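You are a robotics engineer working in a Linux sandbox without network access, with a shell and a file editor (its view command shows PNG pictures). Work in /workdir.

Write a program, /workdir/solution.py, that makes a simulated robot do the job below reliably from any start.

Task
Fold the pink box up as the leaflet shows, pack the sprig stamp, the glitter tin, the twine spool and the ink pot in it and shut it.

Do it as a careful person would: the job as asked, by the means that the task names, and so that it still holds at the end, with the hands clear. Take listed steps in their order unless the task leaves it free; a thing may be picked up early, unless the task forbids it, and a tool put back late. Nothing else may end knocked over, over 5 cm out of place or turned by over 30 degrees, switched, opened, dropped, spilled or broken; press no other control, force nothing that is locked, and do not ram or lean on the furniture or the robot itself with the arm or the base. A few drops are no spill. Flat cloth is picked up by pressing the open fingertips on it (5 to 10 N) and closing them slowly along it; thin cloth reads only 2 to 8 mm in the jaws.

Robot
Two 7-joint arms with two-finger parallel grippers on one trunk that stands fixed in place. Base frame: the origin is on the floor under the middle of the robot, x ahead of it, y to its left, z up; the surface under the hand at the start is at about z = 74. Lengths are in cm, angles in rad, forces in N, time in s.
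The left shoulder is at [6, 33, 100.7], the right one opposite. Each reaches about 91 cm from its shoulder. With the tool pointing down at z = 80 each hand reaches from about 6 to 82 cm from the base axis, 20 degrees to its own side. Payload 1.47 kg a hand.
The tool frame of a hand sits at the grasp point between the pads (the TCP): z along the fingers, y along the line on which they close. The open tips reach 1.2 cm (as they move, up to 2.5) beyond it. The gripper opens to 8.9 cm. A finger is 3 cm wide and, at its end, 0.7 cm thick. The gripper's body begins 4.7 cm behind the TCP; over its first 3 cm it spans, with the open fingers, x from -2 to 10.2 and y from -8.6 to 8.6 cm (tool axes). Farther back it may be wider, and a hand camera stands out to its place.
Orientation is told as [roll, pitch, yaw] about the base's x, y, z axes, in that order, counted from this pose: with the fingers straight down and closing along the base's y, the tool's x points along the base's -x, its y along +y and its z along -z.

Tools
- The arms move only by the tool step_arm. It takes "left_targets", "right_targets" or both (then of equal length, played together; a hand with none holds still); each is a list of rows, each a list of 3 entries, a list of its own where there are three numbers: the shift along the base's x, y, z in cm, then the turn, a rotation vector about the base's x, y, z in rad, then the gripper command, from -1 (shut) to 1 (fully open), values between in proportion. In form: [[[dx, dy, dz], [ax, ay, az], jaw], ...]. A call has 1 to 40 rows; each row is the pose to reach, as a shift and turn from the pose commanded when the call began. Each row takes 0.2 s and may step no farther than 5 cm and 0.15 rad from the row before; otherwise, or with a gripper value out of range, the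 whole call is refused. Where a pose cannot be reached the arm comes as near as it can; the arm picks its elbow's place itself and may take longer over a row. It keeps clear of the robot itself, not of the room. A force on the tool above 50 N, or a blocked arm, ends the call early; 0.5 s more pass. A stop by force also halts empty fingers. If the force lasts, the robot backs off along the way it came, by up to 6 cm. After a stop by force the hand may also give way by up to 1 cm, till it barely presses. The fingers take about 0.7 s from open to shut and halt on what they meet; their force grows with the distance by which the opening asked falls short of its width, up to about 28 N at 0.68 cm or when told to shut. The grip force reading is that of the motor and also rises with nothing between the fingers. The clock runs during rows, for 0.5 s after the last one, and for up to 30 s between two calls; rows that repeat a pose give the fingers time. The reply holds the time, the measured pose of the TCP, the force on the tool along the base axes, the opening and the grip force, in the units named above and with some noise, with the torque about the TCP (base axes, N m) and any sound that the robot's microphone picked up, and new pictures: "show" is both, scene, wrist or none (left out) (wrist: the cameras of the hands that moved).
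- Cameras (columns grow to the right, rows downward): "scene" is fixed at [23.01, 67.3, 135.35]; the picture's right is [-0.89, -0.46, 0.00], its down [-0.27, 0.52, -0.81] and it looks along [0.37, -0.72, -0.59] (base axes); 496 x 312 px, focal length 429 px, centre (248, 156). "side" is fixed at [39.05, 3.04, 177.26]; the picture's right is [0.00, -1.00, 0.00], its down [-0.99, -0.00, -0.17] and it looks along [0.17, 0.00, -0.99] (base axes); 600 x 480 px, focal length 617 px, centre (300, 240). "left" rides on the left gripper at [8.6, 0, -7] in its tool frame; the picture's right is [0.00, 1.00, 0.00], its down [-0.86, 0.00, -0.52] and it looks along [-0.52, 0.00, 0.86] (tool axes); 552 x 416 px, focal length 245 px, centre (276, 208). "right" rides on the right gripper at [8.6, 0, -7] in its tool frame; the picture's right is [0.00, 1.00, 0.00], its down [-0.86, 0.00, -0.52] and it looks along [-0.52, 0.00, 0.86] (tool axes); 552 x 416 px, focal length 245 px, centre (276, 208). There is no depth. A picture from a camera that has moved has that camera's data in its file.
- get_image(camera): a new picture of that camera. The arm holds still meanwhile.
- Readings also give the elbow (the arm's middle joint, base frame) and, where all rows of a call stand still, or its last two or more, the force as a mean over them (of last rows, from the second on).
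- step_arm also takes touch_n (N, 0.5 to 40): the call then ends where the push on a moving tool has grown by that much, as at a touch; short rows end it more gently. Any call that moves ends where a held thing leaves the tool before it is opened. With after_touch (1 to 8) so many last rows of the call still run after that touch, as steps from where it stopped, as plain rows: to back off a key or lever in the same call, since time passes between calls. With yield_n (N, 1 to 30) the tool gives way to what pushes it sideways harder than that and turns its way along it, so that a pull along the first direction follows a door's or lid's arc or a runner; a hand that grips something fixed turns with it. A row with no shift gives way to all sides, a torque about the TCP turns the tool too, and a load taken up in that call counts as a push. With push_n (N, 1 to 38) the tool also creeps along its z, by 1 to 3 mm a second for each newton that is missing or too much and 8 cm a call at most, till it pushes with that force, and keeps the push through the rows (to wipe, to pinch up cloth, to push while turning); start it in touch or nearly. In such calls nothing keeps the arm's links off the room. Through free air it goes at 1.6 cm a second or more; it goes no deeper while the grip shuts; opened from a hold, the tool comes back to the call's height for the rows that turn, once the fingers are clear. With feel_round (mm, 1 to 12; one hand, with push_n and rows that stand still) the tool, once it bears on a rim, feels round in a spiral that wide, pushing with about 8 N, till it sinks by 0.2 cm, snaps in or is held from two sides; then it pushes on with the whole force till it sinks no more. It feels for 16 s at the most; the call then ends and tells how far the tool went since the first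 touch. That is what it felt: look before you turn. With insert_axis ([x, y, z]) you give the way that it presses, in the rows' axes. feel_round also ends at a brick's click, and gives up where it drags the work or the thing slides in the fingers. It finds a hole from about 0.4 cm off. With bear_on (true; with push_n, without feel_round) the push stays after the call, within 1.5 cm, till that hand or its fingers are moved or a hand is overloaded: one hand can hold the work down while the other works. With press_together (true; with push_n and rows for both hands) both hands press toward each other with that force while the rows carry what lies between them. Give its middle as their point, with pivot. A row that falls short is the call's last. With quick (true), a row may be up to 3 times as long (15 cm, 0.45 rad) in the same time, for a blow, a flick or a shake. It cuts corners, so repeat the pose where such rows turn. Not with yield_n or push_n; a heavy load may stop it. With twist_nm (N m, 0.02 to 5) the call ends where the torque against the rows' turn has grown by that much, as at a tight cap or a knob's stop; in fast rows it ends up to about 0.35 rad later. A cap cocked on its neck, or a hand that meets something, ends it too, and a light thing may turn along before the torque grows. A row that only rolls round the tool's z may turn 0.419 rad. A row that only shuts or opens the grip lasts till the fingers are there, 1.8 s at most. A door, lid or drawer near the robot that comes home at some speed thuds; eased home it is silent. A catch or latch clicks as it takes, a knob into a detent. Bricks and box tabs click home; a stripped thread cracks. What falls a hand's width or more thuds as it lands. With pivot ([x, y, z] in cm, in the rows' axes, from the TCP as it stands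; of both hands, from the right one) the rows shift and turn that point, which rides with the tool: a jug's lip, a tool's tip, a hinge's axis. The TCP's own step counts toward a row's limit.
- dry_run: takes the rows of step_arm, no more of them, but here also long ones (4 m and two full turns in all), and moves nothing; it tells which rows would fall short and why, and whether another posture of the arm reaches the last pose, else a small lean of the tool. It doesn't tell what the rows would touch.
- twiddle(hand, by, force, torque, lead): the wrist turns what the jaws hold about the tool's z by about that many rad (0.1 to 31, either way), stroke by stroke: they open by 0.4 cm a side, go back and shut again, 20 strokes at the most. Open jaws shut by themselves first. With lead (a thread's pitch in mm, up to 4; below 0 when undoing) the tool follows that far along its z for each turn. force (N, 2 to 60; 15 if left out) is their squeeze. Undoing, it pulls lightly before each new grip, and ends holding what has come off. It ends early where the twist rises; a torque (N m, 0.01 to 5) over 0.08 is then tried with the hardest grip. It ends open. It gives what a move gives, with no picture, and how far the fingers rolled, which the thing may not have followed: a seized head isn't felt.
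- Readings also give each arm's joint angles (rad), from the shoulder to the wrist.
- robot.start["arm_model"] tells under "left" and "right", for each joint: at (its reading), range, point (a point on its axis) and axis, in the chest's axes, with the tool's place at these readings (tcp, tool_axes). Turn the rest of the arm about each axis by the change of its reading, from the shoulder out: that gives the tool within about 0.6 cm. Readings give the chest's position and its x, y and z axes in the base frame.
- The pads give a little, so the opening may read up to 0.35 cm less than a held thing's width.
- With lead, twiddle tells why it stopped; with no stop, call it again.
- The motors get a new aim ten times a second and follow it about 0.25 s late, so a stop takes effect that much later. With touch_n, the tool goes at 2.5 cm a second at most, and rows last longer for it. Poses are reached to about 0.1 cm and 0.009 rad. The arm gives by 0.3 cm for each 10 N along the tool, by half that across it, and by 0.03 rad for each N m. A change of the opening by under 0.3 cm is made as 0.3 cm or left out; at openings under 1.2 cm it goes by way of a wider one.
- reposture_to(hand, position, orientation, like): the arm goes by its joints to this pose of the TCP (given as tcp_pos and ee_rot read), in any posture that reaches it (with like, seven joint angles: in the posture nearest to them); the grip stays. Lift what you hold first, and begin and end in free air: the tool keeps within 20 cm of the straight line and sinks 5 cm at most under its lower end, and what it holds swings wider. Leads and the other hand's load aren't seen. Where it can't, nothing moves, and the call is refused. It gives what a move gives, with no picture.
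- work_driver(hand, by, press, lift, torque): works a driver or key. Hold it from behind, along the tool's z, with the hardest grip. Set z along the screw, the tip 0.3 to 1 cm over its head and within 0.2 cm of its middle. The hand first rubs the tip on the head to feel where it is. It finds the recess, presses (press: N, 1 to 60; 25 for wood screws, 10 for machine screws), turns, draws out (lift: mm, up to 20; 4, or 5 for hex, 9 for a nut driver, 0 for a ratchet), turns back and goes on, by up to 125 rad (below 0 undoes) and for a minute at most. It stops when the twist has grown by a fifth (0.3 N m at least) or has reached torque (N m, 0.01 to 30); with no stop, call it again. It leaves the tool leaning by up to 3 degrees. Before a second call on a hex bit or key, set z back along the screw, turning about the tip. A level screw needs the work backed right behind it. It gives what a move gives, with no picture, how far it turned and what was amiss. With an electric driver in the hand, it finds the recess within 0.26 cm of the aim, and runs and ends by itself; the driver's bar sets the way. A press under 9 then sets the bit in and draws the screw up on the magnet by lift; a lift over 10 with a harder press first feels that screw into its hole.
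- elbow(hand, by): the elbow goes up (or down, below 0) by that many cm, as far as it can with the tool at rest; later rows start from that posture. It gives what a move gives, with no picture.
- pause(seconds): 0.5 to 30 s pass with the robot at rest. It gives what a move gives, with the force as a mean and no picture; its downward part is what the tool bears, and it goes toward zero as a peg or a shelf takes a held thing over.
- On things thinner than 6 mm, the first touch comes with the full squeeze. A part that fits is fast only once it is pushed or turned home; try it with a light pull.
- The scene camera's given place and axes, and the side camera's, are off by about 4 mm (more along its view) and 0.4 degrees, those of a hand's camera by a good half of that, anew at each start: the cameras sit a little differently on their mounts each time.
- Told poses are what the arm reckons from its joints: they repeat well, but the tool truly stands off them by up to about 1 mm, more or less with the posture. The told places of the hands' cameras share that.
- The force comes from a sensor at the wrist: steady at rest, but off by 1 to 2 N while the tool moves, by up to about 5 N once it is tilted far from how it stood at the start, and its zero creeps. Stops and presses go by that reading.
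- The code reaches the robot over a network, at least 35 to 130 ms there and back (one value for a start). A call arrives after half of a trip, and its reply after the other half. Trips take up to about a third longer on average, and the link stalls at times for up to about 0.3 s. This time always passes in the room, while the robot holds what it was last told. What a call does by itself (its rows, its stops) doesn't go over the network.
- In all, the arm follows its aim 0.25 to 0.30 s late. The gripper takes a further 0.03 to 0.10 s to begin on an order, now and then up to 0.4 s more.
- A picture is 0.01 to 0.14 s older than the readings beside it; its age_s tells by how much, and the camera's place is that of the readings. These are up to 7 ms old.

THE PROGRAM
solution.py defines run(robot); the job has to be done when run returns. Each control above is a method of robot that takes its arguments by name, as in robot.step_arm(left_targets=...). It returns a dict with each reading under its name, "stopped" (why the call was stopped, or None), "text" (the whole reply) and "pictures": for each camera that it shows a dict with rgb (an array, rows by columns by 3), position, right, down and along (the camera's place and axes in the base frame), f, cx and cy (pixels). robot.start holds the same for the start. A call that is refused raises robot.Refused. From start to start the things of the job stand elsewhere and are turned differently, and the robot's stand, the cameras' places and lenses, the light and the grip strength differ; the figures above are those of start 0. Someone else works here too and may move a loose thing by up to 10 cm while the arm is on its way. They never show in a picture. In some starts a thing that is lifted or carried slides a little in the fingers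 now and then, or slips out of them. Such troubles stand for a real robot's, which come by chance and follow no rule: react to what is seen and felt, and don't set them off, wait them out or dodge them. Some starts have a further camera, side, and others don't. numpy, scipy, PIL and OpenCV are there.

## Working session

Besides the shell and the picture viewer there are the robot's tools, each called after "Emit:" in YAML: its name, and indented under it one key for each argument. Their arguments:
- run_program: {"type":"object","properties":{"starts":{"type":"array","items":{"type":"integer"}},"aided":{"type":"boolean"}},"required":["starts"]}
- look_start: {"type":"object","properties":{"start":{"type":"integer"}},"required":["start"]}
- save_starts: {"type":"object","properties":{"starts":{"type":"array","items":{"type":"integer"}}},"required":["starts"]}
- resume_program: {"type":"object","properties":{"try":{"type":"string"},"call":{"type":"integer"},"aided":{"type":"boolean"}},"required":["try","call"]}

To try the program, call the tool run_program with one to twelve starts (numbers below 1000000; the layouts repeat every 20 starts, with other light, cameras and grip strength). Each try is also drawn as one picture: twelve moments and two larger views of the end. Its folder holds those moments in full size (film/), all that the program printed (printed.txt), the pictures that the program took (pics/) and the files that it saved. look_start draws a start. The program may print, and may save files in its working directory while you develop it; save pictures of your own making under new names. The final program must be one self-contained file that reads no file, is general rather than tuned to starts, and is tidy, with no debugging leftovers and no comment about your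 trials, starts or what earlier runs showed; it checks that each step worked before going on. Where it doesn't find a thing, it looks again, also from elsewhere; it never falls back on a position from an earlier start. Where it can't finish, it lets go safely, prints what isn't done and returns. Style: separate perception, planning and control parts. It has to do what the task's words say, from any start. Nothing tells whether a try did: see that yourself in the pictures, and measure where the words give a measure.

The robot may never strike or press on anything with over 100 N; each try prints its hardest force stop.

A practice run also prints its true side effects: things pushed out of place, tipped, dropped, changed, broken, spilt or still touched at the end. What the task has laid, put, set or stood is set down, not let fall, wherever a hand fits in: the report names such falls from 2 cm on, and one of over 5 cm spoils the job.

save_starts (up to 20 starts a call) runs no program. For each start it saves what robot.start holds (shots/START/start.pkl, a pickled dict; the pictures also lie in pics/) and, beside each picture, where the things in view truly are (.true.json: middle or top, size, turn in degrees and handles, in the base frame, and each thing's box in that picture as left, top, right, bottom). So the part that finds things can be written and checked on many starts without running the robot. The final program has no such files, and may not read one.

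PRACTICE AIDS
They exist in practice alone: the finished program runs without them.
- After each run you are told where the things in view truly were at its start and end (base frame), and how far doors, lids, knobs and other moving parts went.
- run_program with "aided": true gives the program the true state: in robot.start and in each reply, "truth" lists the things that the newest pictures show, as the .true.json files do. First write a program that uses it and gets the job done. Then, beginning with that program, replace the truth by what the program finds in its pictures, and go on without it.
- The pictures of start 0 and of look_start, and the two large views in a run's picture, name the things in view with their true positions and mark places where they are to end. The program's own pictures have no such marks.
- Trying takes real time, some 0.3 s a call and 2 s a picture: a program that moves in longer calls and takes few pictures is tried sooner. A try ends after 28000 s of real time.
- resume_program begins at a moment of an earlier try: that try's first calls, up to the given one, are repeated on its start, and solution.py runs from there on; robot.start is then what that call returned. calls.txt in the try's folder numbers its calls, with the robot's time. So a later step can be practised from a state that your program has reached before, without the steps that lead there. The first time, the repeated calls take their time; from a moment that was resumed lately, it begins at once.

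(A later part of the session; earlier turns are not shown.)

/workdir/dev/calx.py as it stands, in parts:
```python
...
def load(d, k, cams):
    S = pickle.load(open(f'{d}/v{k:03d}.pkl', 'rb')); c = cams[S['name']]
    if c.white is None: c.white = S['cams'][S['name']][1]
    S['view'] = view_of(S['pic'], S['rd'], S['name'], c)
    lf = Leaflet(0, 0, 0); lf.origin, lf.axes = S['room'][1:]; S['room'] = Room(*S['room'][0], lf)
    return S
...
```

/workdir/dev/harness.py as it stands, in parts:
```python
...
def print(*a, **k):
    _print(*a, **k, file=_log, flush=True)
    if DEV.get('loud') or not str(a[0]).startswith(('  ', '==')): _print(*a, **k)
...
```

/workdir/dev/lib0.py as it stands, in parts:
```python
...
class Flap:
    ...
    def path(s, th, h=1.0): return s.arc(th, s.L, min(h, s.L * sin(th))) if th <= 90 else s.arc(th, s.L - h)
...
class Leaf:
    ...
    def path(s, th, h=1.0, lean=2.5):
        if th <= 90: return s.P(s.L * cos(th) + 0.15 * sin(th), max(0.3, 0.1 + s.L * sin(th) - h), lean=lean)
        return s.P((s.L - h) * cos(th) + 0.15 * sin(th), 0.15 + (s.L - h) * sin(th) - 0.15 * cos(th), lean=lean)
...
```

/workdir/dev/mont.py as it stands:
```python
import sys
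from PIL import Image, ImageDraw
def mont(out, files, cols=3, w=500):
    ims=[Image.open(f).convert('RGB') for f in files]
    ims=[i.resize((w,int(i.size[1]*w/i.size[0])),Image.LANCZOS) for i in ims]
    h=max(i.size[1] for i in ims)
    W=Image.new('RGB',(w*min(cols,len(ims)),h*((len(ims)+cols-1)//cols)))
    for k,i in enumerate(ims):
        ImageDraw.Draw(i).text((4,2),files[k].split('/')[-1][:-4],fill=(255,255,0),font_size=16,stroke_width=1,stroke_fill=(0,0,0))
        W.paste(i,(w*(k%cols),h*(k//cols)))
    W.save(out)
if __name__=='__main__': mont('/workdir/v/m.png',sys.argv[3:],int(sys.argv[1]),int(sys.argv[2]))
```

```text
truly, at the start (base frame, cm): pink box middle [39.6, 3.2, 74.1], turned 167.0 degrees; sprig stamp middle [57.0, -10.3, 75.1], turned -21.0 degrees; pink box inside top [39.6, 3.0, 74.3], turned 167.0 degrees; glitter tin middle [49.1, 38.8, 75.0], turned 62.0 degrees; twine spool middle [49.8, -32.1, 75.0], turned -73.0 degrees; ink pot middle [70.4, 30.8, 75.0], turned 133.0 degrees; pink box inner wall middle [43.2, 18.4, 74.1], turned to 0.0 degrees (shut 90.0, open 0.0); pink box wall top middle [42.6, 15.9, 74.1], turned to -0.0 degrees (shut 90.0, open 0.0); pink box front wall middle [42.0, 13.4, 74.1], turned to -0.0 degrees (shut 90.0, open 0.0); pink box left lid wing middle [44.6, -19.1, 74.1], turned to 0.0 degrees (shut 90.0, open 0.0); pink box left front ear middle [52.7, 11.1, 74.1], turned to -0.0 degrees (shut 90.0, open 0.0); pink box left back ear middle [47.8, -9.4, 74.1], turned to 0.0 degrees (shut 90.0, open 0.0); pink box right front ear middle [31.5, 16.1, 74.1], turned to -0.0 degrees (shut 90.0, open 0.0); pink box lid middle [35.0, -16.6, 74.1], turned to 0.0 degrees (shut 90.0, open 0.0); pink box back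 wall middle [37.2, -6.9, 74.1], turned to -0.0 degrees (shut 90.0, open 0.0); pink box lid flap middle [32.8, -25.8, 74.1], turned to 0.0 degrees (shut 90.0, open 0.0)
truly, at the end (base frame, cm): pink box middle [45.0, 8.0, 74.1], turned 179.0 degrees; sprig stamp middle [48.5, 5.2, 75.4], turned 0.0 degrees; pink box inside top [45.0, 7.8, 74.3], turned 179.0 degrees; glitter tin middle [41.3, 4.7, 75.3], turned 83.0 degrees; twine spool middle [41.5, 11.0, 75.3], turned -94.0 degrees; ink pot middle [48.7, 10.3, 75.4], turned -172.0 degrees; pink box wall top middle [45.1, 15.8, 78.7], turned to 85.8 degrees (shut 90.0, open 0.0); pink box right front ear middle [39.3, 15.9, 76.4], turned to 89.6 degrees (shut 90.0, open 0.0); pink box front wall middle [45.1, 16.2, 76.4], turned to 89.4 degrees (shut 90.0, open 0.0); pink box inner wall middle [45.1, 15.4, 76.5], turned to 93.2 degrees (shut 90.0, open 0.0); pink box lid flap middle [45.1, 15.0, 76.3], turned to 84.9 degrees (shut 90.0, open 0.0); pink box left front ear middle [50.9, 15.8, 76.4], turned to 89.6 degrees (shut 90.0, open 0.0); pink box lid middle [45.0, 7.3, 78.4], turned to 94.7 degrees (shut 90.0, open 0.0); pink box right lid wing middle [37.0, 7.6, 76.6], turned to 95.2 degrees (shut 90.0, open 0.0); pink box right side middle [36.4, 8.1, 76.4], turned to 89.5 degrees (shut 90.0, open 0.0); pink box left lid wing middle [53.2, 7.4, 76.6], turned to 91.7 degrees (shut 90.0, open 0.0)
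truly, parts that move: pink box inner wall turns from 90 (shut) to 0 (open) degrees: 0 at the start, -0.6 to 114.3 on the way, 93.2 at the end; pink box wall top turns from 90 (shut) to 0 (open) degrees: -0 at the start, -0 to 93.8 on the way, 85.8 at the end; pink box front wall turns from 90 (shut) to 0 (open) degrees: -0 at the start, -0 to 90.6 on the way, 89.4 at the end; pink box left lid wing turns from 90 (shut) to 0 (open) degrees: 0 at the start, 0 to 153.8 on the way, 91.7 at the end; pink box left front ear turns from 90 (shut) to 0 (open) degrees: -0 at the start, -0 to 150.6 on the way, 89.6 at the end; pink box left back ear turns from 90 (shut) to 0 (open) degrees: 0 at the start, 0 to 149.4 on the way, 89.4 at the end; pink box right front ear turns from 90 (shut) to 0 (open) degrees: -0 at the start, -0 to 150.1 on the way, 89.6 at the end; pink box lid turns from 90 (shut) to 0 (open) degrees: 0 at the start, -0.8 to 94.7 on the way, 94.7 at the end
The box is folded, packed and shut.

start 135: the program ran to its end; ended at 1070 s after 527 calls; force stops 0; side effects: none; picture: runs/096_start135/film.png
truly, at the start (base frame, cm): pink box middle [43.3, -9.5, 74.1], turned -15.0 degrees; sprig stamp middle [73.8, -35.5, 75.1], turned 130.0 degrees; pink box inside top [43.4, -9.3, 74.3], turned -15.0 degrees; glitter tin middle [65.5, 24.0, 75.0], turned 121.0 degrees; twine spool middle [40.3, -34.8, 75.0], turned 122.0 degrees; ink pot middle [34.9, 27.0, 75.0], turned 45.0 degrees; pink box wall top middle [40.0, -22.1, 74.1], turned to -0.0 degrees (shut 90.0, open 0.0); pink box inner wall middle [39.3, -24.5, 74.1], turned to 0.0 degrees (shut 90.0, open 0.0); pink box front wall middle [40.7, -19.6, 74.1], turned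 to -0.0 degrees (shut 90.0, open 0.0); pink box right front ear middle [51.1, -22.6, 74.1], turned to -0.0 degrees (shut 90.0, open 0.0); pink box lid middle [48.5, 10.2, 74.1], turned to 0.0 degrees (shut 90.0, open 0.0); pink box left lid wing middle [39.0, 13.0, 74.1], turned to 0.0 degrees (shut 90.0, open 0.0); pink box lid flap middle [51.0, 19.3, 74.1], turned to 0.0 degrees (shut 90.0, open 0.0); pink box right side middle [53.9, -12.3, 74.1], turned to 0.0 degrees (shut 90.0, open 0.0); pink box back wall middle [46.0, 0.6, 74.1], turned to -0.0 degrees (shut 90.0, open 0.0); pink box left back ear middle [35.5, 3.3, 74.1], turned to 0.0 degrees (shut 90.0, open 0.0)
truly, at the end (base frame, cm): pink box middle [45.8, -7.1, 74.1], turned 0.0 degrees; sprig stamp middle [49.3, -4.1, 75.4], turned -180.0 degrees; pink box inside top [45.8, -6.9, 74.3], turned 0.0 degrees; twine spool middle [42.1, -9.9, 75.3], turned 94.0 degrees; ink pot middle [49.3, -9.4, 75.4], turned 66.0 degrees; pink box wall top middle [45.7, -14.9, 78.7], turned to 86.1 degrees (shut 90.0, open 0.0); pink box left front ear middle [39.9, -14.9, 76.4], turned to 89.6 degrees (shut 90.0, open 0.0); pink box front wall middle [45.7, -15.2, 76.4], turned to 89.4 degrees (shut 90.0, open 0.0); pink box inner wall middle [45.7, -14.5, 76.5], turned to 93.0 degrees (shut 90.0, open 0.0); pink box lid flap middle [45.7, -14.1, 76.3], turned to 85.3 degrees (shut 90.0, open 0.0); pink box right front ear middle [51.5, -14.9, 76.4], turned to 89.6 degrees (shut 90.0, open 0.0); pink box lid middle [45.8, -6.4, 78.4], turned to 94.4 degrees (shut 90.0, open 0.0); pink box left lid wing middle [37.7, -6.6, 76.6], turned to 94.6 degrees (shut 90.0, open 0.0); pink box left side middle [37.1, -7.0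, 76.4], turned to 89.5 degrees (shut 90.0, open 0.0); pink box right lid wing middle [53.9, -6.6, 76.6], turned to 91.3 degrees (shut 90.0, open 0.0); pink box right side middle [54.4, -7.1, 76.4], turned to 89.5 degrees (shut 90.0, open 0.0)
truly, parts that move: pink box wall top turns from 90 (shut) to 0 (open) degrees: -0 at the start, -0 to 93.8 on the way, 86.1 at the end; pink box inner wall turns from 90 (shut) to 0 (open) degrees: 0 at the start, -0.6 to 114.3 on the way, 93 at the end; pink box front wall turns from 90 (shut) to 0 (open) degrees: -0 at the start, -0 to 90.6 on the way, 89.4 at the end; pink box right front ear turns from 90 (shut) to 0 (open) degrees: -0 at the start, -0 to 151.8 on the way, 89.6 at the end; pink box lid turns from 90 (shut) to 0 (open) degrees: 0 at the start, -0.8 to 94.4 on the way, 94.4 at the end; pink box left lid wing turns from 90 (shut) to 0 (open) degrees: 0 at the start, 0 to 159 on the way, 94.6 at the end; pink box lid flap turns from 90 (shut) to 0 (open) degrees: 0 at the start, 0 to 116.9 on the way, 85.3 at the end; pink box right side turns from 90 (shut) to 0 (open) degrees: 0 at the start, 0 to 92 on the way, 89.5 at the end
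Could not pack the items yet: the sprig stamp is not where it was
Could not pack the items yet: stopped in row 7 (right hand): the held thing left the tool; the commanded pose is now the measured one
Could not pack the items yet: stopped in row 9 (left hand): the held thing left the tool; the commanded pose is now the measured one
The box is folded, packed and shut.

start 136: the program ran to its end; ended at 1019 s after 527 calls; force stops 0; side effects: none; picture: runs/096_start136/film.png
truly, at the start (base frame, cm): pink box middle [51.3, 2.7, 74.1], turned -151.0 degrees; sprig stamp middle [53.0, -34.4, 75.1], turned 39.0 degrees; pink box inside top [51.4, 2.6, 74.3], turned -151.0 degrees; glitter tin middle [62.7, 27.7, 75.0], turned -153.0 degrees; twine spool middle [82.8, -28.2, 75.0], turned -1.0 degrees; ink pot middle [56.0, 34.1, 75.0], turned 1.0 degrees; pink box right back ear middle [46.8, -11.6, 74.1], turned to 0.0 degrees (shut 90.0, open 0.0); pink box right lid wing middle [52.7, -20.1, 74.1], turned to 0.0 degrees (shut 90.0, open 0.0); pink box inner wall middle [43.8, 16.3, 74.1], turned to 0.0 degrees (shut 90.0, open 0.0); pink box wall top middle [45.0, 14.1, 74.1], turned to -0.0 degrees (shut 90.0, open 0.0); pink box front wall middle [46.3, 11.8, 74.1], turned to -0.0 degrees (shut 90.0, open 0.0); pink box right side middle [41.8, -2.6, 74.1], turned to 0.0 degrees (shut 90.0, open 0.0); pink box right front ear middle [36.6, 6.8, 74.1], turned to -0.0 degrees (shut 90.0, open 0.0); pink box back wall middle [56.4, -6.4, 74.1], turned to -0.0 degrees (shut 90.0, open 0.0); pink box left front ear middle [55.7, 17.4, 74.1], turned to -0.0 degrees (shut 90.0, open 0.0); pink box lid middle [61.2, -15.0, 74.1], turned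 to 0.0 degrees (shut 90.0, open 0.0)
truly, at the end (base frame, cm): pink box middle [55.6, 5.3, 74.1], turned 179.0 degrees; sprig stamp middle [59.0, 2.6, 75.4], turned -1.0 degrees; pink box inside top [55.6, 5.2, 74.3], turned 179.0 degrees; glitter tin middle [51.9, 2.2, 75.3], turned -132.0 degrees; twine spool middle [51.9, 8.6, 75.3], turned -22.0 degrees; ink pot middle [59.3, 8.0, 75.4], turned 28.0 degrees; pink box right front ear middle [49.9, 13.3, 76.4], turned to 89.6 degrees (shut 90.0, open 0.0); pink box wall top middle [55.7, 13.2, 78.7], turned to 86.5 degrees (shut 90.0, open 0.0); pink box front wall middle [55.8, 13.5, 76.4], turned to 89.4 degrees (shut 90.0, open 0.0); pink box inner wall middle [55.7, 12.8, 76.5], turned to 92.6 degrees (shut 90.0, open 0.0); pink box lid flap middle [55.7, 12.3, 76.3], turned to 85.3 degrees (shut 90.0, open 0.0); pink box right side middle [46.9, 5.5, 76.4], turned to 89.5 degrees (shut 90.0, open 0.0); pink box right lid wing middle [47.5, 5.1, 76.7], turned to 93.4 degrees (shut 90.0, open 0.0); pink box lid middle [55.5, 4.6, 78.4], turned to 94.4 degrees (shut 90.0, open 0.0); pink box left front ear middle [61.6, 13.0, 76.4], turned to 89.6 degrees (shut 90.0, open 0.0); pink box right back ear middle [49.2, -2.4, 76.4], turned to 89.6 degrees (shut 90.0, open 0.0)
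truly, parts that move: pink box right back ear turns from 90 (shut) to 0 (open) degrees: 0 at the start, 0 to 149.8 on the way, 89.6 at the end; pink box right lid wing turns from 90 (shut) to 0 (open) degrees: 0 at the start, 0 to 157.4 on the way, 93.4 at the end; pink box inner wall turns from 90 (shut) to 0 (open) degrees: 0 at the start, -1.3 to 110.9 on the way, 92.6 at the end; pink box wall top turns from 90 (shut) to 0 (open) degrees: -0 at the start, -0 to 94 on the way, 86.5 at the end; pink box front wall turns from 90 (shut) to 0 (open) degrees: -0 at the start, -0 to 90.5 on the way, 89.4 at the end; pink box right side turns from 90 (shut) to 0 (open) degrees: 0 at the start, 0 to 92 on the way, 89.5 at the end; pink box right front ear turns from 90 (shut) to 0 (open) degrees: -0 at the start, -0 to 148.7 on the way, 89.6 at the end; pink box back wall turns from 90 (shut) to 0 (open) degrees: -0 at the start, -0.1 to 90.6 on the way, 87.5 at the end
The box is folded, packed and shut.

start 137: the program ran to its end; ended at 904 s after 436 calls; force stops 0; side effects: none; picture: runs/096_start137/film.png
truly, at the start (base frame, cm): pink box middle [44.1, 12.4, 74.1], turned -176.0 degrees; sprig stamp middle [42.3, -30.4, 75.1], turned -153.0 degrees; pink box inside top [44.1, 12.2, 74.3], turned -176.0 degrees; glitter tin middle [69.9, 36.4, 75.0], turned -175.0 degrees; twine spool middle [63.1, -19.6, 75.0], turned 113.0 degrees; ink pot middle [54.5, 39.3, 75.0], turned 149.0 degrees; pink box lid middle [45.4, -7.9, 74.1], turned to 0.0 degrees (shut 90.0, open 0.0); pink box lid flap middle [46.0, -17.4, 74.1], turned to 0.0 degrees (shut 90.0, open 0.0); pink box right lid wing middle [35.5, -8.9, 74.1], turned to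 0.0 degrees (shut 90.0, open 0.0); pink box left lid wing middle [55.3, -7.6, 74.1], turned to 0.0 degrees (shut 90.0, open 0.0); pink box front wall middle [43.4, 22.8, 74.1], turned to -0.0 degrees (shut 90.0, open 0.0); pink box wall top middle [43.3, 25.3, 74.1], turned to -0.0 degrees (shut 90.0, open 0.0); pink box back wall middle [44.8, 1.9, 74.1], turned to -0.0 degrees (shut 90.0, open 0.0); pink box inner wall middle [43.1, 27.9, 74.1], turned to 0.0 degrees (shut 90.0, open 0.0); pink box right front ear middle [32.5, 22.3, 74.1], turned to -0.0 degrees (shut 90.0, open 0.0); pink box right back ear middle [33.9, 1.3, 74.1], turned to 0.0 degrees (shut 90.0, open 0.0)
truly, at the end (base frame, cm): pink box middle [45.3, 8.1, 74.1], turned -179.0 degrees; sprig stamp middle [48.8, 5.3, 75.4], turned -179.0 degrees; pink box inside top [45.3, 7.9, 74.3], turned -179.0 degrees; glitter tin middle [41.6, 5.0, 75.3], turned -133.0 degrees; twine spool middle [41.6, 10.7, 75.3], turned 87.0 degrees; ink pot middle [48.8, 11.2, 75.4], turned 173.0 degrees; pink box wall top middle [45.1, 16.0, 78.7], turned to 88.3 degrees (shut 90.0, open 0.0); pink box right front ear middle [39.3, 15.8, 76.4], turned to 89.6 degrees (shut 90.0, open 0.0); pink box front wall middle [45.1, 16.3, 76.4], turned to 89.3 degrees (shut 90.0, open 0.0); pink box inner wall middle [45.2, 15.6, 76.5], turned to 90.8 degrees (shut 90.0, open 0.0); pink box lid flap middle [45.2, 15.1, 76.2], turned to 84.8 degrees (shut 90.0, open 0.0); pink box left front ear middle [51.0, 16.0, 76.4], turned to 89.6 degrees (shut 90.0, open 0.0); pink box lid middle [45.3, 7.4, 78.4], turned to 94.8 degrees (shut 90.0, open 0.0); pink box right lid wing middle [37.3, 7.5, 76.6], turned to 95.8 degrees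 (shut 90.0, open 0.0); pink box right side middle [36.6, 7.9, 76.4], turned to 89.5 degrees (shut 90.0, open 0.0); pink box left lid wing middle [53.5, 7.8, 76.6], turned to 89.7 degrees (shut 90.0, open 0.0)
truly, parts that move: pink box lid turns from 90 (shut) to 0 (open) degrees: 0 at the start, -0.7 to 94.8 on the way, 94.8 at the end; pink box lid flap turns from 90 (shut) to 0 (open) degrees: 0 at the start, 0 to 115 on the way, 84.8 at the end; pink box right lid wing turns from 90 (shut) to 0 (open) degrees: 0 at the start, 0 to 160.8 on the way, 95.8 at the end; pink box left lid wing turns from 90 (shut) to 0 (open) degrees: 0 at the start, 0 to 150.4 on the way, 89.7 at the end; pink box front wall turns from 90 (shut) to 0 (open) degrees: -0 at the start, -0 to 90.5 on the way, 89.3 at the end; pink box wall top turns from 90 (shut) to 0 (open) degrees: -0 at the start, -0 to 93.7 on the way, 88.3 at the end; pink box back wall turns from 90 (shut) to 0 (open) degrees: -0 at the start, -0 to 90.6 on the way, 87.4 at the end; pink box inner wall turns from 90 (shut) to 0 (open) degrees: 0 at the start, -1.1 to 114.6 on the way, 90.8 at the end
The box is folded, packed and shut.

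start 138: the program ran to its end; ended at 965 s after 457 calls; force stops 0; side effects: none; picture: runs/096_start138/film.png
truly, at the start (base frame, cm): pink box middle [56.9, 2.7, 74.1], turned -1.0 degrees; sprig stamp middle [51.1, -21.6, 75.1], turned -43.0 degrees; pink box inside top [56.9, 2.9, 74.3], turned -1.0 degrees; glitter tin middle [64.2, 42.8, 75.0], turned 75.0 degrees; twine spool middle [60.4, -42.9, 75.0], turned 80.0 degrees; ink pot middle [72.1, 37.4, 75.0], turned -126.0 degrees; pink box left lid wing middle [47.2, 23.4, 74.1], turned to 0.0 degrees (shut 90.0, open 0.0); pink box left back ear middle [46.2, 13.2, 74.1], turned to 0.0 degrees (shut 90.0, open 0.0); pink box lid middle [57.2, 23.0, 74.1], turned to 0.0 degrees (shut 90.0, open 0.0); pink box back wall middle [57.1, 13.1, 74.1], turned to -0.0 degrees (shut 90.0, open 0.0); pink box left front ear middle [45.9, -7.8, 74.1], turned to -0.0 degrees (shut 90.0, open 0.0); pink box left side middle [46.0, 2.8, 74.1], turned to 0.0 degrees (shut 90.0, open 0.0); pink box lid flap middle [57.3, 32.5, 74.1], turned to 0.0 degrees (shut 90.0, open 0.0); pink box inner wall middle [56.8, -12.8, 74.1], turned to 0.0 degrees (shut 90.0, open 0.0); pink box wall top middle [56.8, -10.3, 74.1], turned to -0.0 degrees (shut 90.0, open 0.0); pink box front wall middle [56.8, -7.7, 74.1], turned to -0.0 degrees (shut 90.0, open 0.0)
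truly, at the end (base frame, cm): pink box middle [55.5, -4.5, 74.1], turned 0.0 degrees; sprig stamp middle [59.1, -1.8, 75.4], turned 0.0 degrees; pink box inside top [55.5, -4.3, 74.3], turned 0.0 degrees; glitter tin middle [51.8, -1.8, 75.3], turned 96.0 degrees; twine spool middle [51.9, -7.4, 75.3], turned 15.0 degrees; ink pot middle [59.2, -7.2, 75.4], turned -100.0 degrees; pink box left front ear middle [49.7, -12.3, 76.4], turned to 89.6 degrees (shut 90.0, open 0.0); pink box wall top middle [55.5, -12.3, 78.7], turned to 87.4 degrees (shut 90.0, open 0.0); pink box front wall middle [55.5, -12.6, 76.4], turned to 89.3 degrees (shut 90.0, open 0.0); pink box inner wall middle [55.5, -11.9, 76.5], turned to 91.7 degrees (shut 90.0, open 0.0); pink box lid flap middle [55.5, -11.5, 76.3], turned to 85.0 degrees (shut 90.0, open 0.0); pink box left side middle [46.8, -4.4, 76.4], turned to 89.5 degrees (shut 90.0, open 0.0); pink box left lid wing middle [47.5, -4.0, 76.7], turned to 95.8 degrees (shut 90.0, open 0.0); pink box left back ear middle [49.4, 3.4, 76.4], turned to 89.5 degrees (shut 90.0, open 0.0); pink box lid middle [55.5, -3.7, 78.4], turned to 94.6 degrees (shut 90.0, open 0.0); pink box right front ear middle [61.3, -12.3, 76.4], turned to 89.6 degrees (shut 90.0, open 0.0)
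truly, parts that move: pink box left lid wing turns from 90 (shut) to 0 (open) degrees: 0 at the start, 0 to 160.9 on the way, 95.8 at the end; pink box left back ear turns from 90 (shut) to 0 (open) degrees: 0 at the start, 0 to 151.2 on the way, 89.5 at the end; pink box lid turns from 90 (shut) to 0 (open) degrees: 0 at the start, -0.8 to 94.6 on the way, 94.6 at the end; pink box back wall turns from 90 (shut) to 0 (open) degrees: -0 at the start, -0.1 to 90.6 on the way, 87.4 at the end; pink box left front ear turns from 90 (shut) to 0 (open) degrees: -0 at the start, -0 to 150.5 on the way, 89.6 at the end; pink box left side turns from 90 (shut) to 0 (open) degrees: 0 at the start, 0 to 92 on the way, 89.5 at the end; pink box lid flap turns from 90 (shut) to 0 (open) degrees: 0 at the start, 0 to 118.2 on the way, 85 at the end; pink box inner wall turns from 90 (shut) to 0 (open) degrees: 0 at the start, -1.3 to 112.4 on the way, 91.7 at the end
Could not pack the items yet: the item met something on its way down
The box is folded, packed and shut.

start 139: the program ran to its end; ended at 1046 s after 508 calls; force stops 0; side effects: none; picture: runs/096_start139/film.png
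truly, at the start (base frame, cm): pink box middle [44.8, 11.2, 74.1], turned 145.0 degrees; sprig stamp middle [49.5, -13.5, 75.1], turned 138.0 degrees; pink box inside top [44.7, 11.1, 74.3], turned 145.0 degrees; glitter tin middle [68.2, 31.1, 75.0], turned 69.0 degrees; twine spool middle [52.0, -34.5, 75.0], turned -147.0 degrees; ink pot middle [55.7, 35.9, 75.0], turned 144.0 degrees; pink box left lid wing middle [41.1, -11.4, 74.1], turned to 0.0 degrees (shut 90.0, open 0.0); pink box left back ear middle [47.7, -3.5, 74.1], turned to 0.0 degrees (shut 90.0, open 0.0); pink box lid middle [33.1, -5.5, 74.1], turned to -0.0 degrees (shut 90.0, open 0.0); pink box back wall middle [38.8, 2.6, 74.1], turned to -0.0 degrees (shut 90.0, open 0.0); pink box left side middle [53.7, 4.9, 74.1], turned to 0.0 degrees (shut 90.0, open 0.0); pink box lid flap middle [27.7, -13.2, 74.1], turned to 0.0 degrees (shut 90.0, open 0.0); pink box right front ear middle [41.9, 26.2, 74.1], turned to -0.0 degrees (shut 90.0, open 0.0); pink box right side middle [35.8, 17.4, 74.1], turned to 0.0 degrees (shut 90.0, open 0.0); box leaflet middle [73.9, 0.7, 87.3], turned -89.0 degrees; pink box front wall middle [50.7, 19.7, 74.1], turned to -0.0 degrees (shut 90.0, open 0.0)
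truly, at the end (base frame, cm): pink box middle [44.2, 7.6, 74.1], turned 180.0 degrees; sprig stamp middle [47.7, 4.3, 75.4], turned 180.0 degrees; pink box inside top [44.2, 7.4, 74.3], turned 180.0 degrees; twine spool middle [47.8, 10.0, 75.3], turned -172.0 degrees; ink pot middle [40.7, 10.7, 75.4], turned 170.0 degrees; pink box wall top middle [44.3, 15.4, 78.7], turned to 86.2 degrees (shut 90.0, open 0.0); pink box right front ear middle [38.5, 15.4, 76.4], turned to 89.6 degrees (shut 90.0, open 0.0); pink box front wall middle [44.3, 15.8, 76.4], turned to 89.4 degrees (shut 90.0, open 0.0); pink box inner wall middle [44.3, 15.0, 76.5], turned to 92.8 degrees (shut 90.0, open 0.0); pink box lid flap middle [44.3, 14.6, 76.3], turned to 85.2 degrees (shut 90.0, open 0.0); pink box left front ear middle [50.1, 15.4, 76.4], turned to 89.6 degrees (shut 90.0, open 0.0); pink box lid middle [44.2, 6.9, 78.4], turned to 94.5 degrees (shut 90.0, open 0.0); pink box right lid wing middle [36.2, 7.2, 76.6], turned to 95.1 degrees (shut 90.0, open 0.0); pink box right side middle [35.6, 7.6, 76.4], turned to 89.5 degrees (shut 90.0, open 0.0); pink box left lid wing middle [52.4, 7.1, 76.6], turned to 90.5 degrees (shut 90.0, open 0.0); pink box left side middle [52.9, 7.5, 76.4], turned to 89.5 degrees (shut 90.0, open 0.0)
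truly, parts that move: pink box left lid wing turns from 90 (shut) to 0 (open) degrees: 0 at the start, 0 to 151.7 on the way, 90.5 at the end; pink box left back ear turns from 90 (shut) to 0 (open) degrees: 0 at the start, 0 to 151.2 on the way, 89.8 at the end; pink box lid turns from 90 (shut) to 0 (open) degrees: -0 at the start, -0.6 to 94.5 on the way, 94.5 at the end; pink box back wall turns from 90 (shut) to 0 (open) degrees: -0 at the start, -0.1 to 90.6 on the way, 87.6 at the end; pink box left side turns from 90 (shut) to 0 (open) degrees: 0 at the start, 0 to 92 on the way, 89.5 at the end; pink box lid flap turns from 90 (shut) to 0 (open) degrees: 0 at the start, 0 to 114.4 on the way, 85.2 at the end; pink box right front ear turns from 90 (shut) to 0 (open) degrees: -0 at the start, -0 to 149.9 on the way, 89.6 at the end; pink box right side turns from 90 (shut) to 0 (open) degrees: 0 at the start, 0 to 92 on the way, 89.5 at the end
The box is folded, packed and shut.

start 140: the program ran to its end; ended at 1043 s after 479 calls; force stops 0; side effects: none; picture: runs/096_start140/film.png
truly, at the start (base frame, cm): pink box middle [54.3, -2.1, 74.1], turned 157.0 degrees; sprig stamp middle [63.8, -23.6, 75.1], turned 163.0 degrees; pink box inside top [54.2, -2.3, 74.3], turned 157.0 degrees; glitter tin middle [68.3, 29.3, 75.0], turned -11.0 degrees; twine spool middle [73.9, -31.1, 75.0], turned -50.0 degrees; ink pot middle [59.1, 29.6, 75.0], turned 159.0 degrees; pink box left lid wing middle [55.4, -25.0, 74.1], turned to 0.0 degrees (shut 90.0, open 0.0); pink box left back ear middle [60.3, -15.9, 74.1], turned to 0.0 degrees (shut 90.0, open 0.0); pink box lid middle [46.4, -20.9, 74.1], turned to -0.0 degrees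 (shut 90.0, open 0.0); pink box lid flap middle [42.7, -29.6, 74.1], turned to 0.0 degrees (shut 90.0, open 0.0); pink box right front ear middle [48.4, 11.9, 74.1], turned to -0.0 degrees (shut 90.0, open 0.0); pink box back wall middle [50.2, -11.8, 74.1], turned to -0.0 degrees (shut 90.0, open 0.0); pink box right side middle [44.2, 2.1, 74.1], turned to 0.0 degrees (shut 90.0, open 0.0); pink box front wall middle [58.3, 7.5, 74.1], turned to -0.0 degrees (shut 90.0, open 0.0); pink box wall top middle [59.3, 9.9, 74.1], turned to -0.0 degrees (shut 90.0, open 0.0); pink box inner wall middle [60.3, 12.2, 74.1], turned to 0.0 degrees (shut 90.0, open 0.0)
truly, at the end (base frame, cm): pink box middle [59.2, 4.6, 74.1], turned -180.0 degrees; sprig stamp middle [62.6, 1.8, 75.4], turned -179.0 degrees; pink box inside top [59.2, 4.4, 74.3], turned -180.0 degrees; glitter tin middle [55.6, 1.5, 75.3], turned 23.0 degrees; ink pot middle [63.0, 7.5, 75.4], turned -168.0 degrees; pink box right front ear middle [53.4, 12.4, 76.4], turned to 89.6 degrees (shut 90.0, open 0.0); pink box wall top middle [59.2, 12.5, 78.7], turned to 85.3 degrees (shut 90.0, open 0.0); pink box front wall middle [59.2, 12.8, 76.4], turned to 89.4 degrees (shut 90.0, open 0.0); pink box inner wall middle [59.2, 12.1, 76.5], turned to 93.8 degrees (shut 90.0, open 0.0); pink box lid flap middle [59.2, 11.6, 76.3], turned to 85.1 degrees (shut 90.0, open 0.0); pink box right side middle [50.5, 4.6, 76.4], turned to 89.5 degrees (shut 90.0, open 0.0); pink box right lid wing middle [51.1, 4.1, 76.7], turned to 94.0 degrees (shut 90.0, open 0.0); pink box right back ear middle [53.1, -3.3, 76.4], turned to 89.6 degrees (shut 90.0, open 0.0); pink box lid middle [59.2, 3.9, 78.4], turned to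 94.6 degrees (shut 90.0, open 0.0); pink box left front ear middle [65.0, 12.5, 76.4], turned to 89.6 degrees (shut 90.0, open 0.0)
truly, parts that move: pink box left lid wing turns from 90 (shut) to 0 (open) degrees: 0 at the start, 0 to 150.7 on the way, 89.7 at the end; pink box left back ear turns from 90 (shut) to 0 (open) degrees: 0 at the start, 0 to 152.7 on the way, 89.6 at the end; pink box lid turns from 90 (shut) to 0 (open) degrees: -0 at the start, -0.7 to 94.6 on the way, 94.6 at the end; pink box lid flap turns from 90 (shut) to 0 (open) degrees: 0 at the start, 0 to 121 on the way, 85.1 at the end; pink box right front ear turns from 90 (shut) to 0 (open) degrees: -0 at the start, -0 to 150.2 on the way, 89.6 at the end; pink box back wall turns from 90 (shut) to 0 (open) degrees: -0 at the start, -0.1 to 90.6 on the way, 87.3 at the end; pink box right side turns from 90 (shut) to 0 (open) degrees: 0 at the start, 0 to 92 on the way, 89.5 at the end; pink box front wall turns from 90 (shut) to 0 (open) degrees: -0 at the start, -0 to 90.6 on the way, 89.4 at the end
The box is folded, packed and shut.

start 141: the program ran to its end; ended at 966 s after 463 calls; force stops 0; side effects: none; picture: runs/096_start141/film.png
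truly, at the start (base frame, cm): pink box middle [50.2, 6.5, 74.1], turned 174.0 degrees; sprig stamp middle [46.7, -33.4, 75.1], turned 28.0 degrees; pink box inside top [50.2, 6.4, 74.3], turned 174.0 degrees; glitter tin middle [70.8, 35.1, 75.0], turned -50.0 degrees; twine spool middle [65.7, -11.8, 75.0], turned -30.0 degrees; ink pot middle [83.6, 27.0, 75.0], turned -155.0 degrees; pink box inner wall middle [51.9, 22.0, 74.1], turned to 0.0 degrees (shut 90.0, open 0.0); pink box wall top middle [51.6, 19.5, 74.1], turned to -0.0 degrees (shut 90.0, open 0.0); pink box front wall middle [51.3, 16.9, 74.1], turned to -0.0 degrees (shut 90.0, open 0.0); pink box right front ear middle [40.5, 18.3, 74.1], turned to -0.0 degrees (shut 90.0, open 0.0); pink box left front ear middle [62.2, 16.0, 74.1], turned to -0.0 degrees (shut 90.0, open 0.0); pink box right side middle [39.4, 7.7, 74.1], turned to 0.0 degrees (shut 90.0, open 0.0); pink box left side middle [61.1, 5.4, 74.1], turned to 0.0 degrees (shut 90.0, open 0.0); pink box right lid wing middle [38.2, -12.9, 74.1], turned to 0.0 degrees (shut 90.0, open 0.0); pink box right back ear middle [38.3, -2.6, 74.1], turned to 0.0 degrees (shut 90.0, open 0.0); pink box lid middle [48.1, -13.7, 74.1], turned to 0.0 degrees (shut 90.0, open 0.0)
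truly, at the end (base frame, cm): pink box middle [55.2, 5.1, 74.1], turned 178.0 degrees; sprig stamp middle [58.4, 2.0, 75.4], turned -1.0 degrees; pink box inside top [55.2, 4.9, 74.3], turned 178.0 degrees; glitter tin middle [51.5, 2.3, 75.3], turned -25.0 degrees; twine spool middle [51.5, 8.1, 75.3], turned -52.0 degrees; ink pot middle [59.0, 8.2, 75.4], turned -127.0 degrees; pink box right front ear middle [49.6, 13.1, 76.4], turned to 89.6 degrees (shut 90.0, open 0.0); pink box wall top middle [55.4, 13.0, 78.7], turned to 87.6 degrees (shut 90.0, open 0.0); pink box front wall middle [55.4, 13.3, 76.4], turned to 89.3 degrees (shut 90.0, open 0.0); pink box inner wall middle [55.4, 12.6, 76.5], turned to 91.4 degrees (shut 90.0, open 0.0); pink box lid flap middle [55.4, 12.1, 76.3], turned to 85.1 degrees (shut 90.0, open 0.0); pink box right side middle [46.5, 5.4, 76.4], turned to 89.5 degrees (shut 90.0, open 0.0); pink box right lid wing middle [47.1, 4.9, 76.6], turned to 95.0 degrees (shut 90.0, open 0.0); pink box lid middle [55.1, 4.4, 78.4], turned to 94.5 degrees (shut 90.0, open 0.0); pink box left front ear middle [61.2, 12.8, 76.4], turned to 89.6 degrees (shut 90.0, open 0.0); pink box back wall middle [54.9, -3.1, 76.4], turned to 87.5 degrees (shut 90.0, open 0.0)
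truly, parts that move: pink box inner wall turns from 90 (shut) to 0 (open) degrees: 0 at the start, -1.1 to 111.6 on the way, 91.4 at the end; pink box wall top turns from 90 (shut) to 0 (open) degrees: -0 at the start, -0 to 94 on the way, 87.6 at the end; pink box front wall turns from 90 (shut) to 0 (open) degrees: -0 at the start, -0 to 90.5 on the way, 89.3 at the end; pink box right front ear turns from 90 (shut) to 0 (open) degrees: -0 at the start, -0 to 151.2 on the way, 89.6 at the end; pink box left front ear turns from 90 (shut) to 0 (open) degrees: -0 at the start, -0 to 152.2 on the way, 89.6 at the end; pink box right side turns from 90 (shut) to 0 (open) degrees: 0 at the start, 0 to 92 on the way, 89.5 at the end; pink box left side turns from 90 (shut) to 0 (open) degrees: 0 at the start, 0 to 92 on the way, 89.5 at the end; pink box right lid wing turns from 90 (shut) to 0 (open) degrees: 0 at the start, 0 to 159.8 on the way, 95 at the end
The box is folded, packed and shut.
```

```bash
cd /workdir; f(){ ls runs/096_start$1/pics/*.png | tail -6 | head -1; }; python3 dev/mont.py 4 360 $(for s in 128 132 133 134 135 136 137 138 139 140 141; do f $s; done); python3 - <<EOF
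import glob, json, os
fs=sorted(glob.glob('runs/096_start138/pics/*.png'))
out=[]
for f in fs:
    j=json.load(open(f[:-4]+'.json'))
    p=j.get('position')
    if p and int(os.path.basename(f)[:3])>350: out.append((os.path.basename(f)[:-4],[round(x) for x in p]))
print(out)
EOF
```

```text
[('360_left', [33, 26, 118]), ('361_right', [33, -26, 118]), ('362_left', [33, 26, 118]), ('363_right', [33, -26, 118]), ('366_right', [51, -24, 90]), ('372_left', [33, 26, 118]), ('374_left', [33, 26, 118]), ('382_left', [33, 26, 118]), ('383_right', [33, -26, 118]), ('386_left', [61, 35, 90]), ('391_right', [33, -26, 118]), ('395_right', [33, -26, 118]), ('405_left', [33, 26, 118]), ('406_right', [33, -26, 118]), ('409_right', [58, -35, 90]), ('414_left', [33, 26, 118]), ('416_left', [33, 26, 118]), ('428_left', [33, 26, 118]), ('429_right', [33, -26, 118]), ('432_right', [45, -13, 90]), ('437_left', [33, 26, 118]), ('439_left', [33, 26, 118]), ('447_left', [33, 26, 118]), ('448_right', [33, -26, 118]), ('451_left', [68, 30, 90]), ('456_right', [33, -26, 118]), ('459_right', [33, -26, 118]), ('467_left', [33, 26, 118]), ('468_right', [33, -26, 118]), ('469_left', [33, 26, 118]), ('470_right', [33, -26, 118]), ('472_right', [63, -6, 95]), ('478_left', [33, 26, 118]), ('479_right', [33, -26, 118]), ('481_right', [64, -18, 92]), ('490_right', [64, -20, 94]), ('493_right', [64, -24, 91]), ('504_left', [33, 26, 118]), ('505_right', [33, -26, 118]), ('507_right', [41, -2, 96])]
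```

View /workdir/v/m.png

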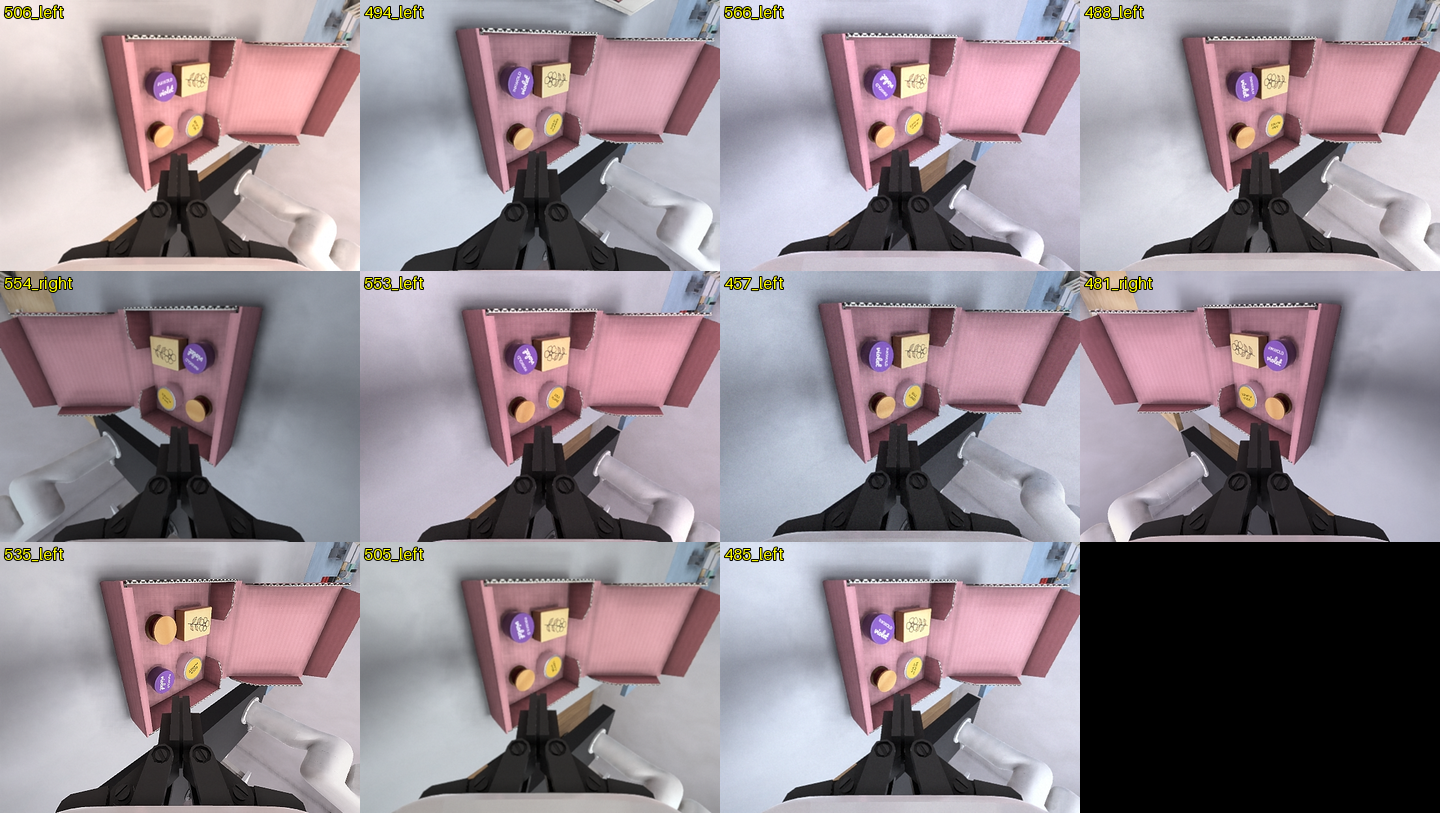

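```bash
cd /workdir && P=runs/096_start138/pics; python3 dev/mont.py 3 460 $P/406_right.png $P/409_right.png $P/416_left.png $P/429_right.png $P/448_right.png $P/507_right.png; cmp solution.py keep/final_c.py && echo same; grep -n -i -E "open\(|pickle|truth|DEV|start [0-9]" solution.py | head
```

```text
same
```

View /workdir/v/m.png

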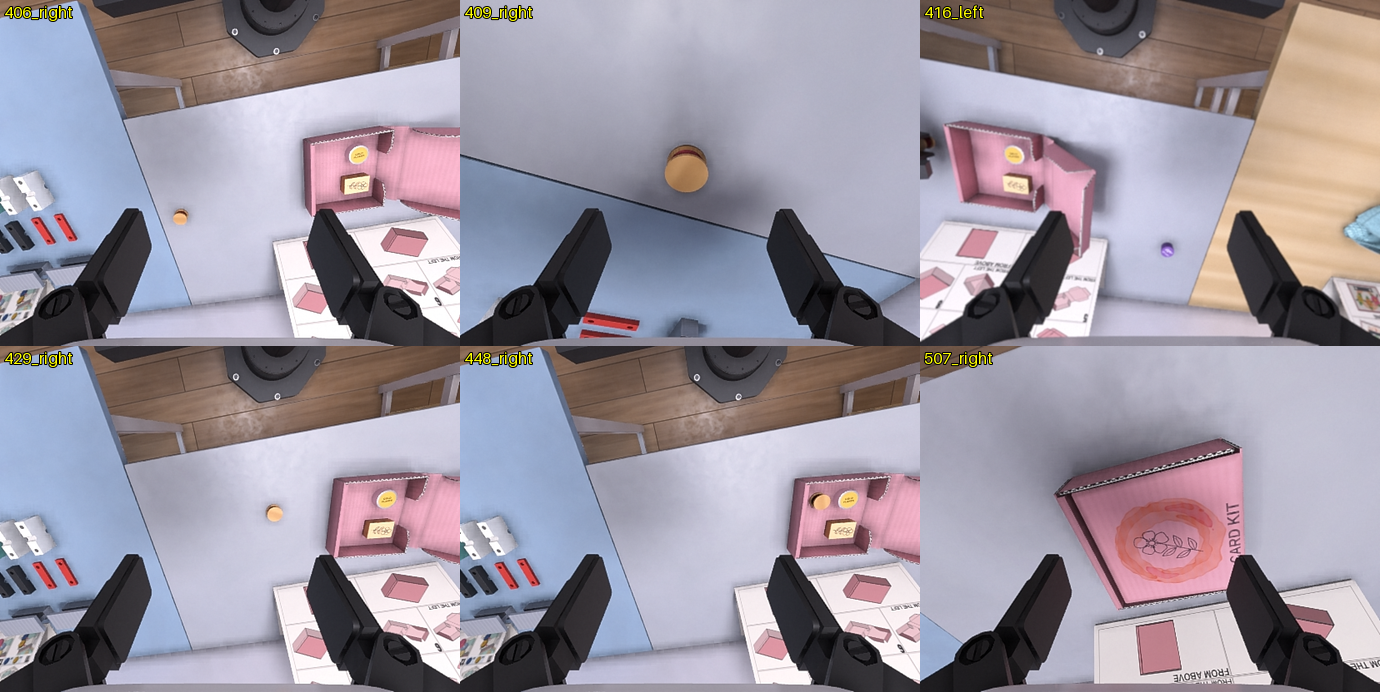

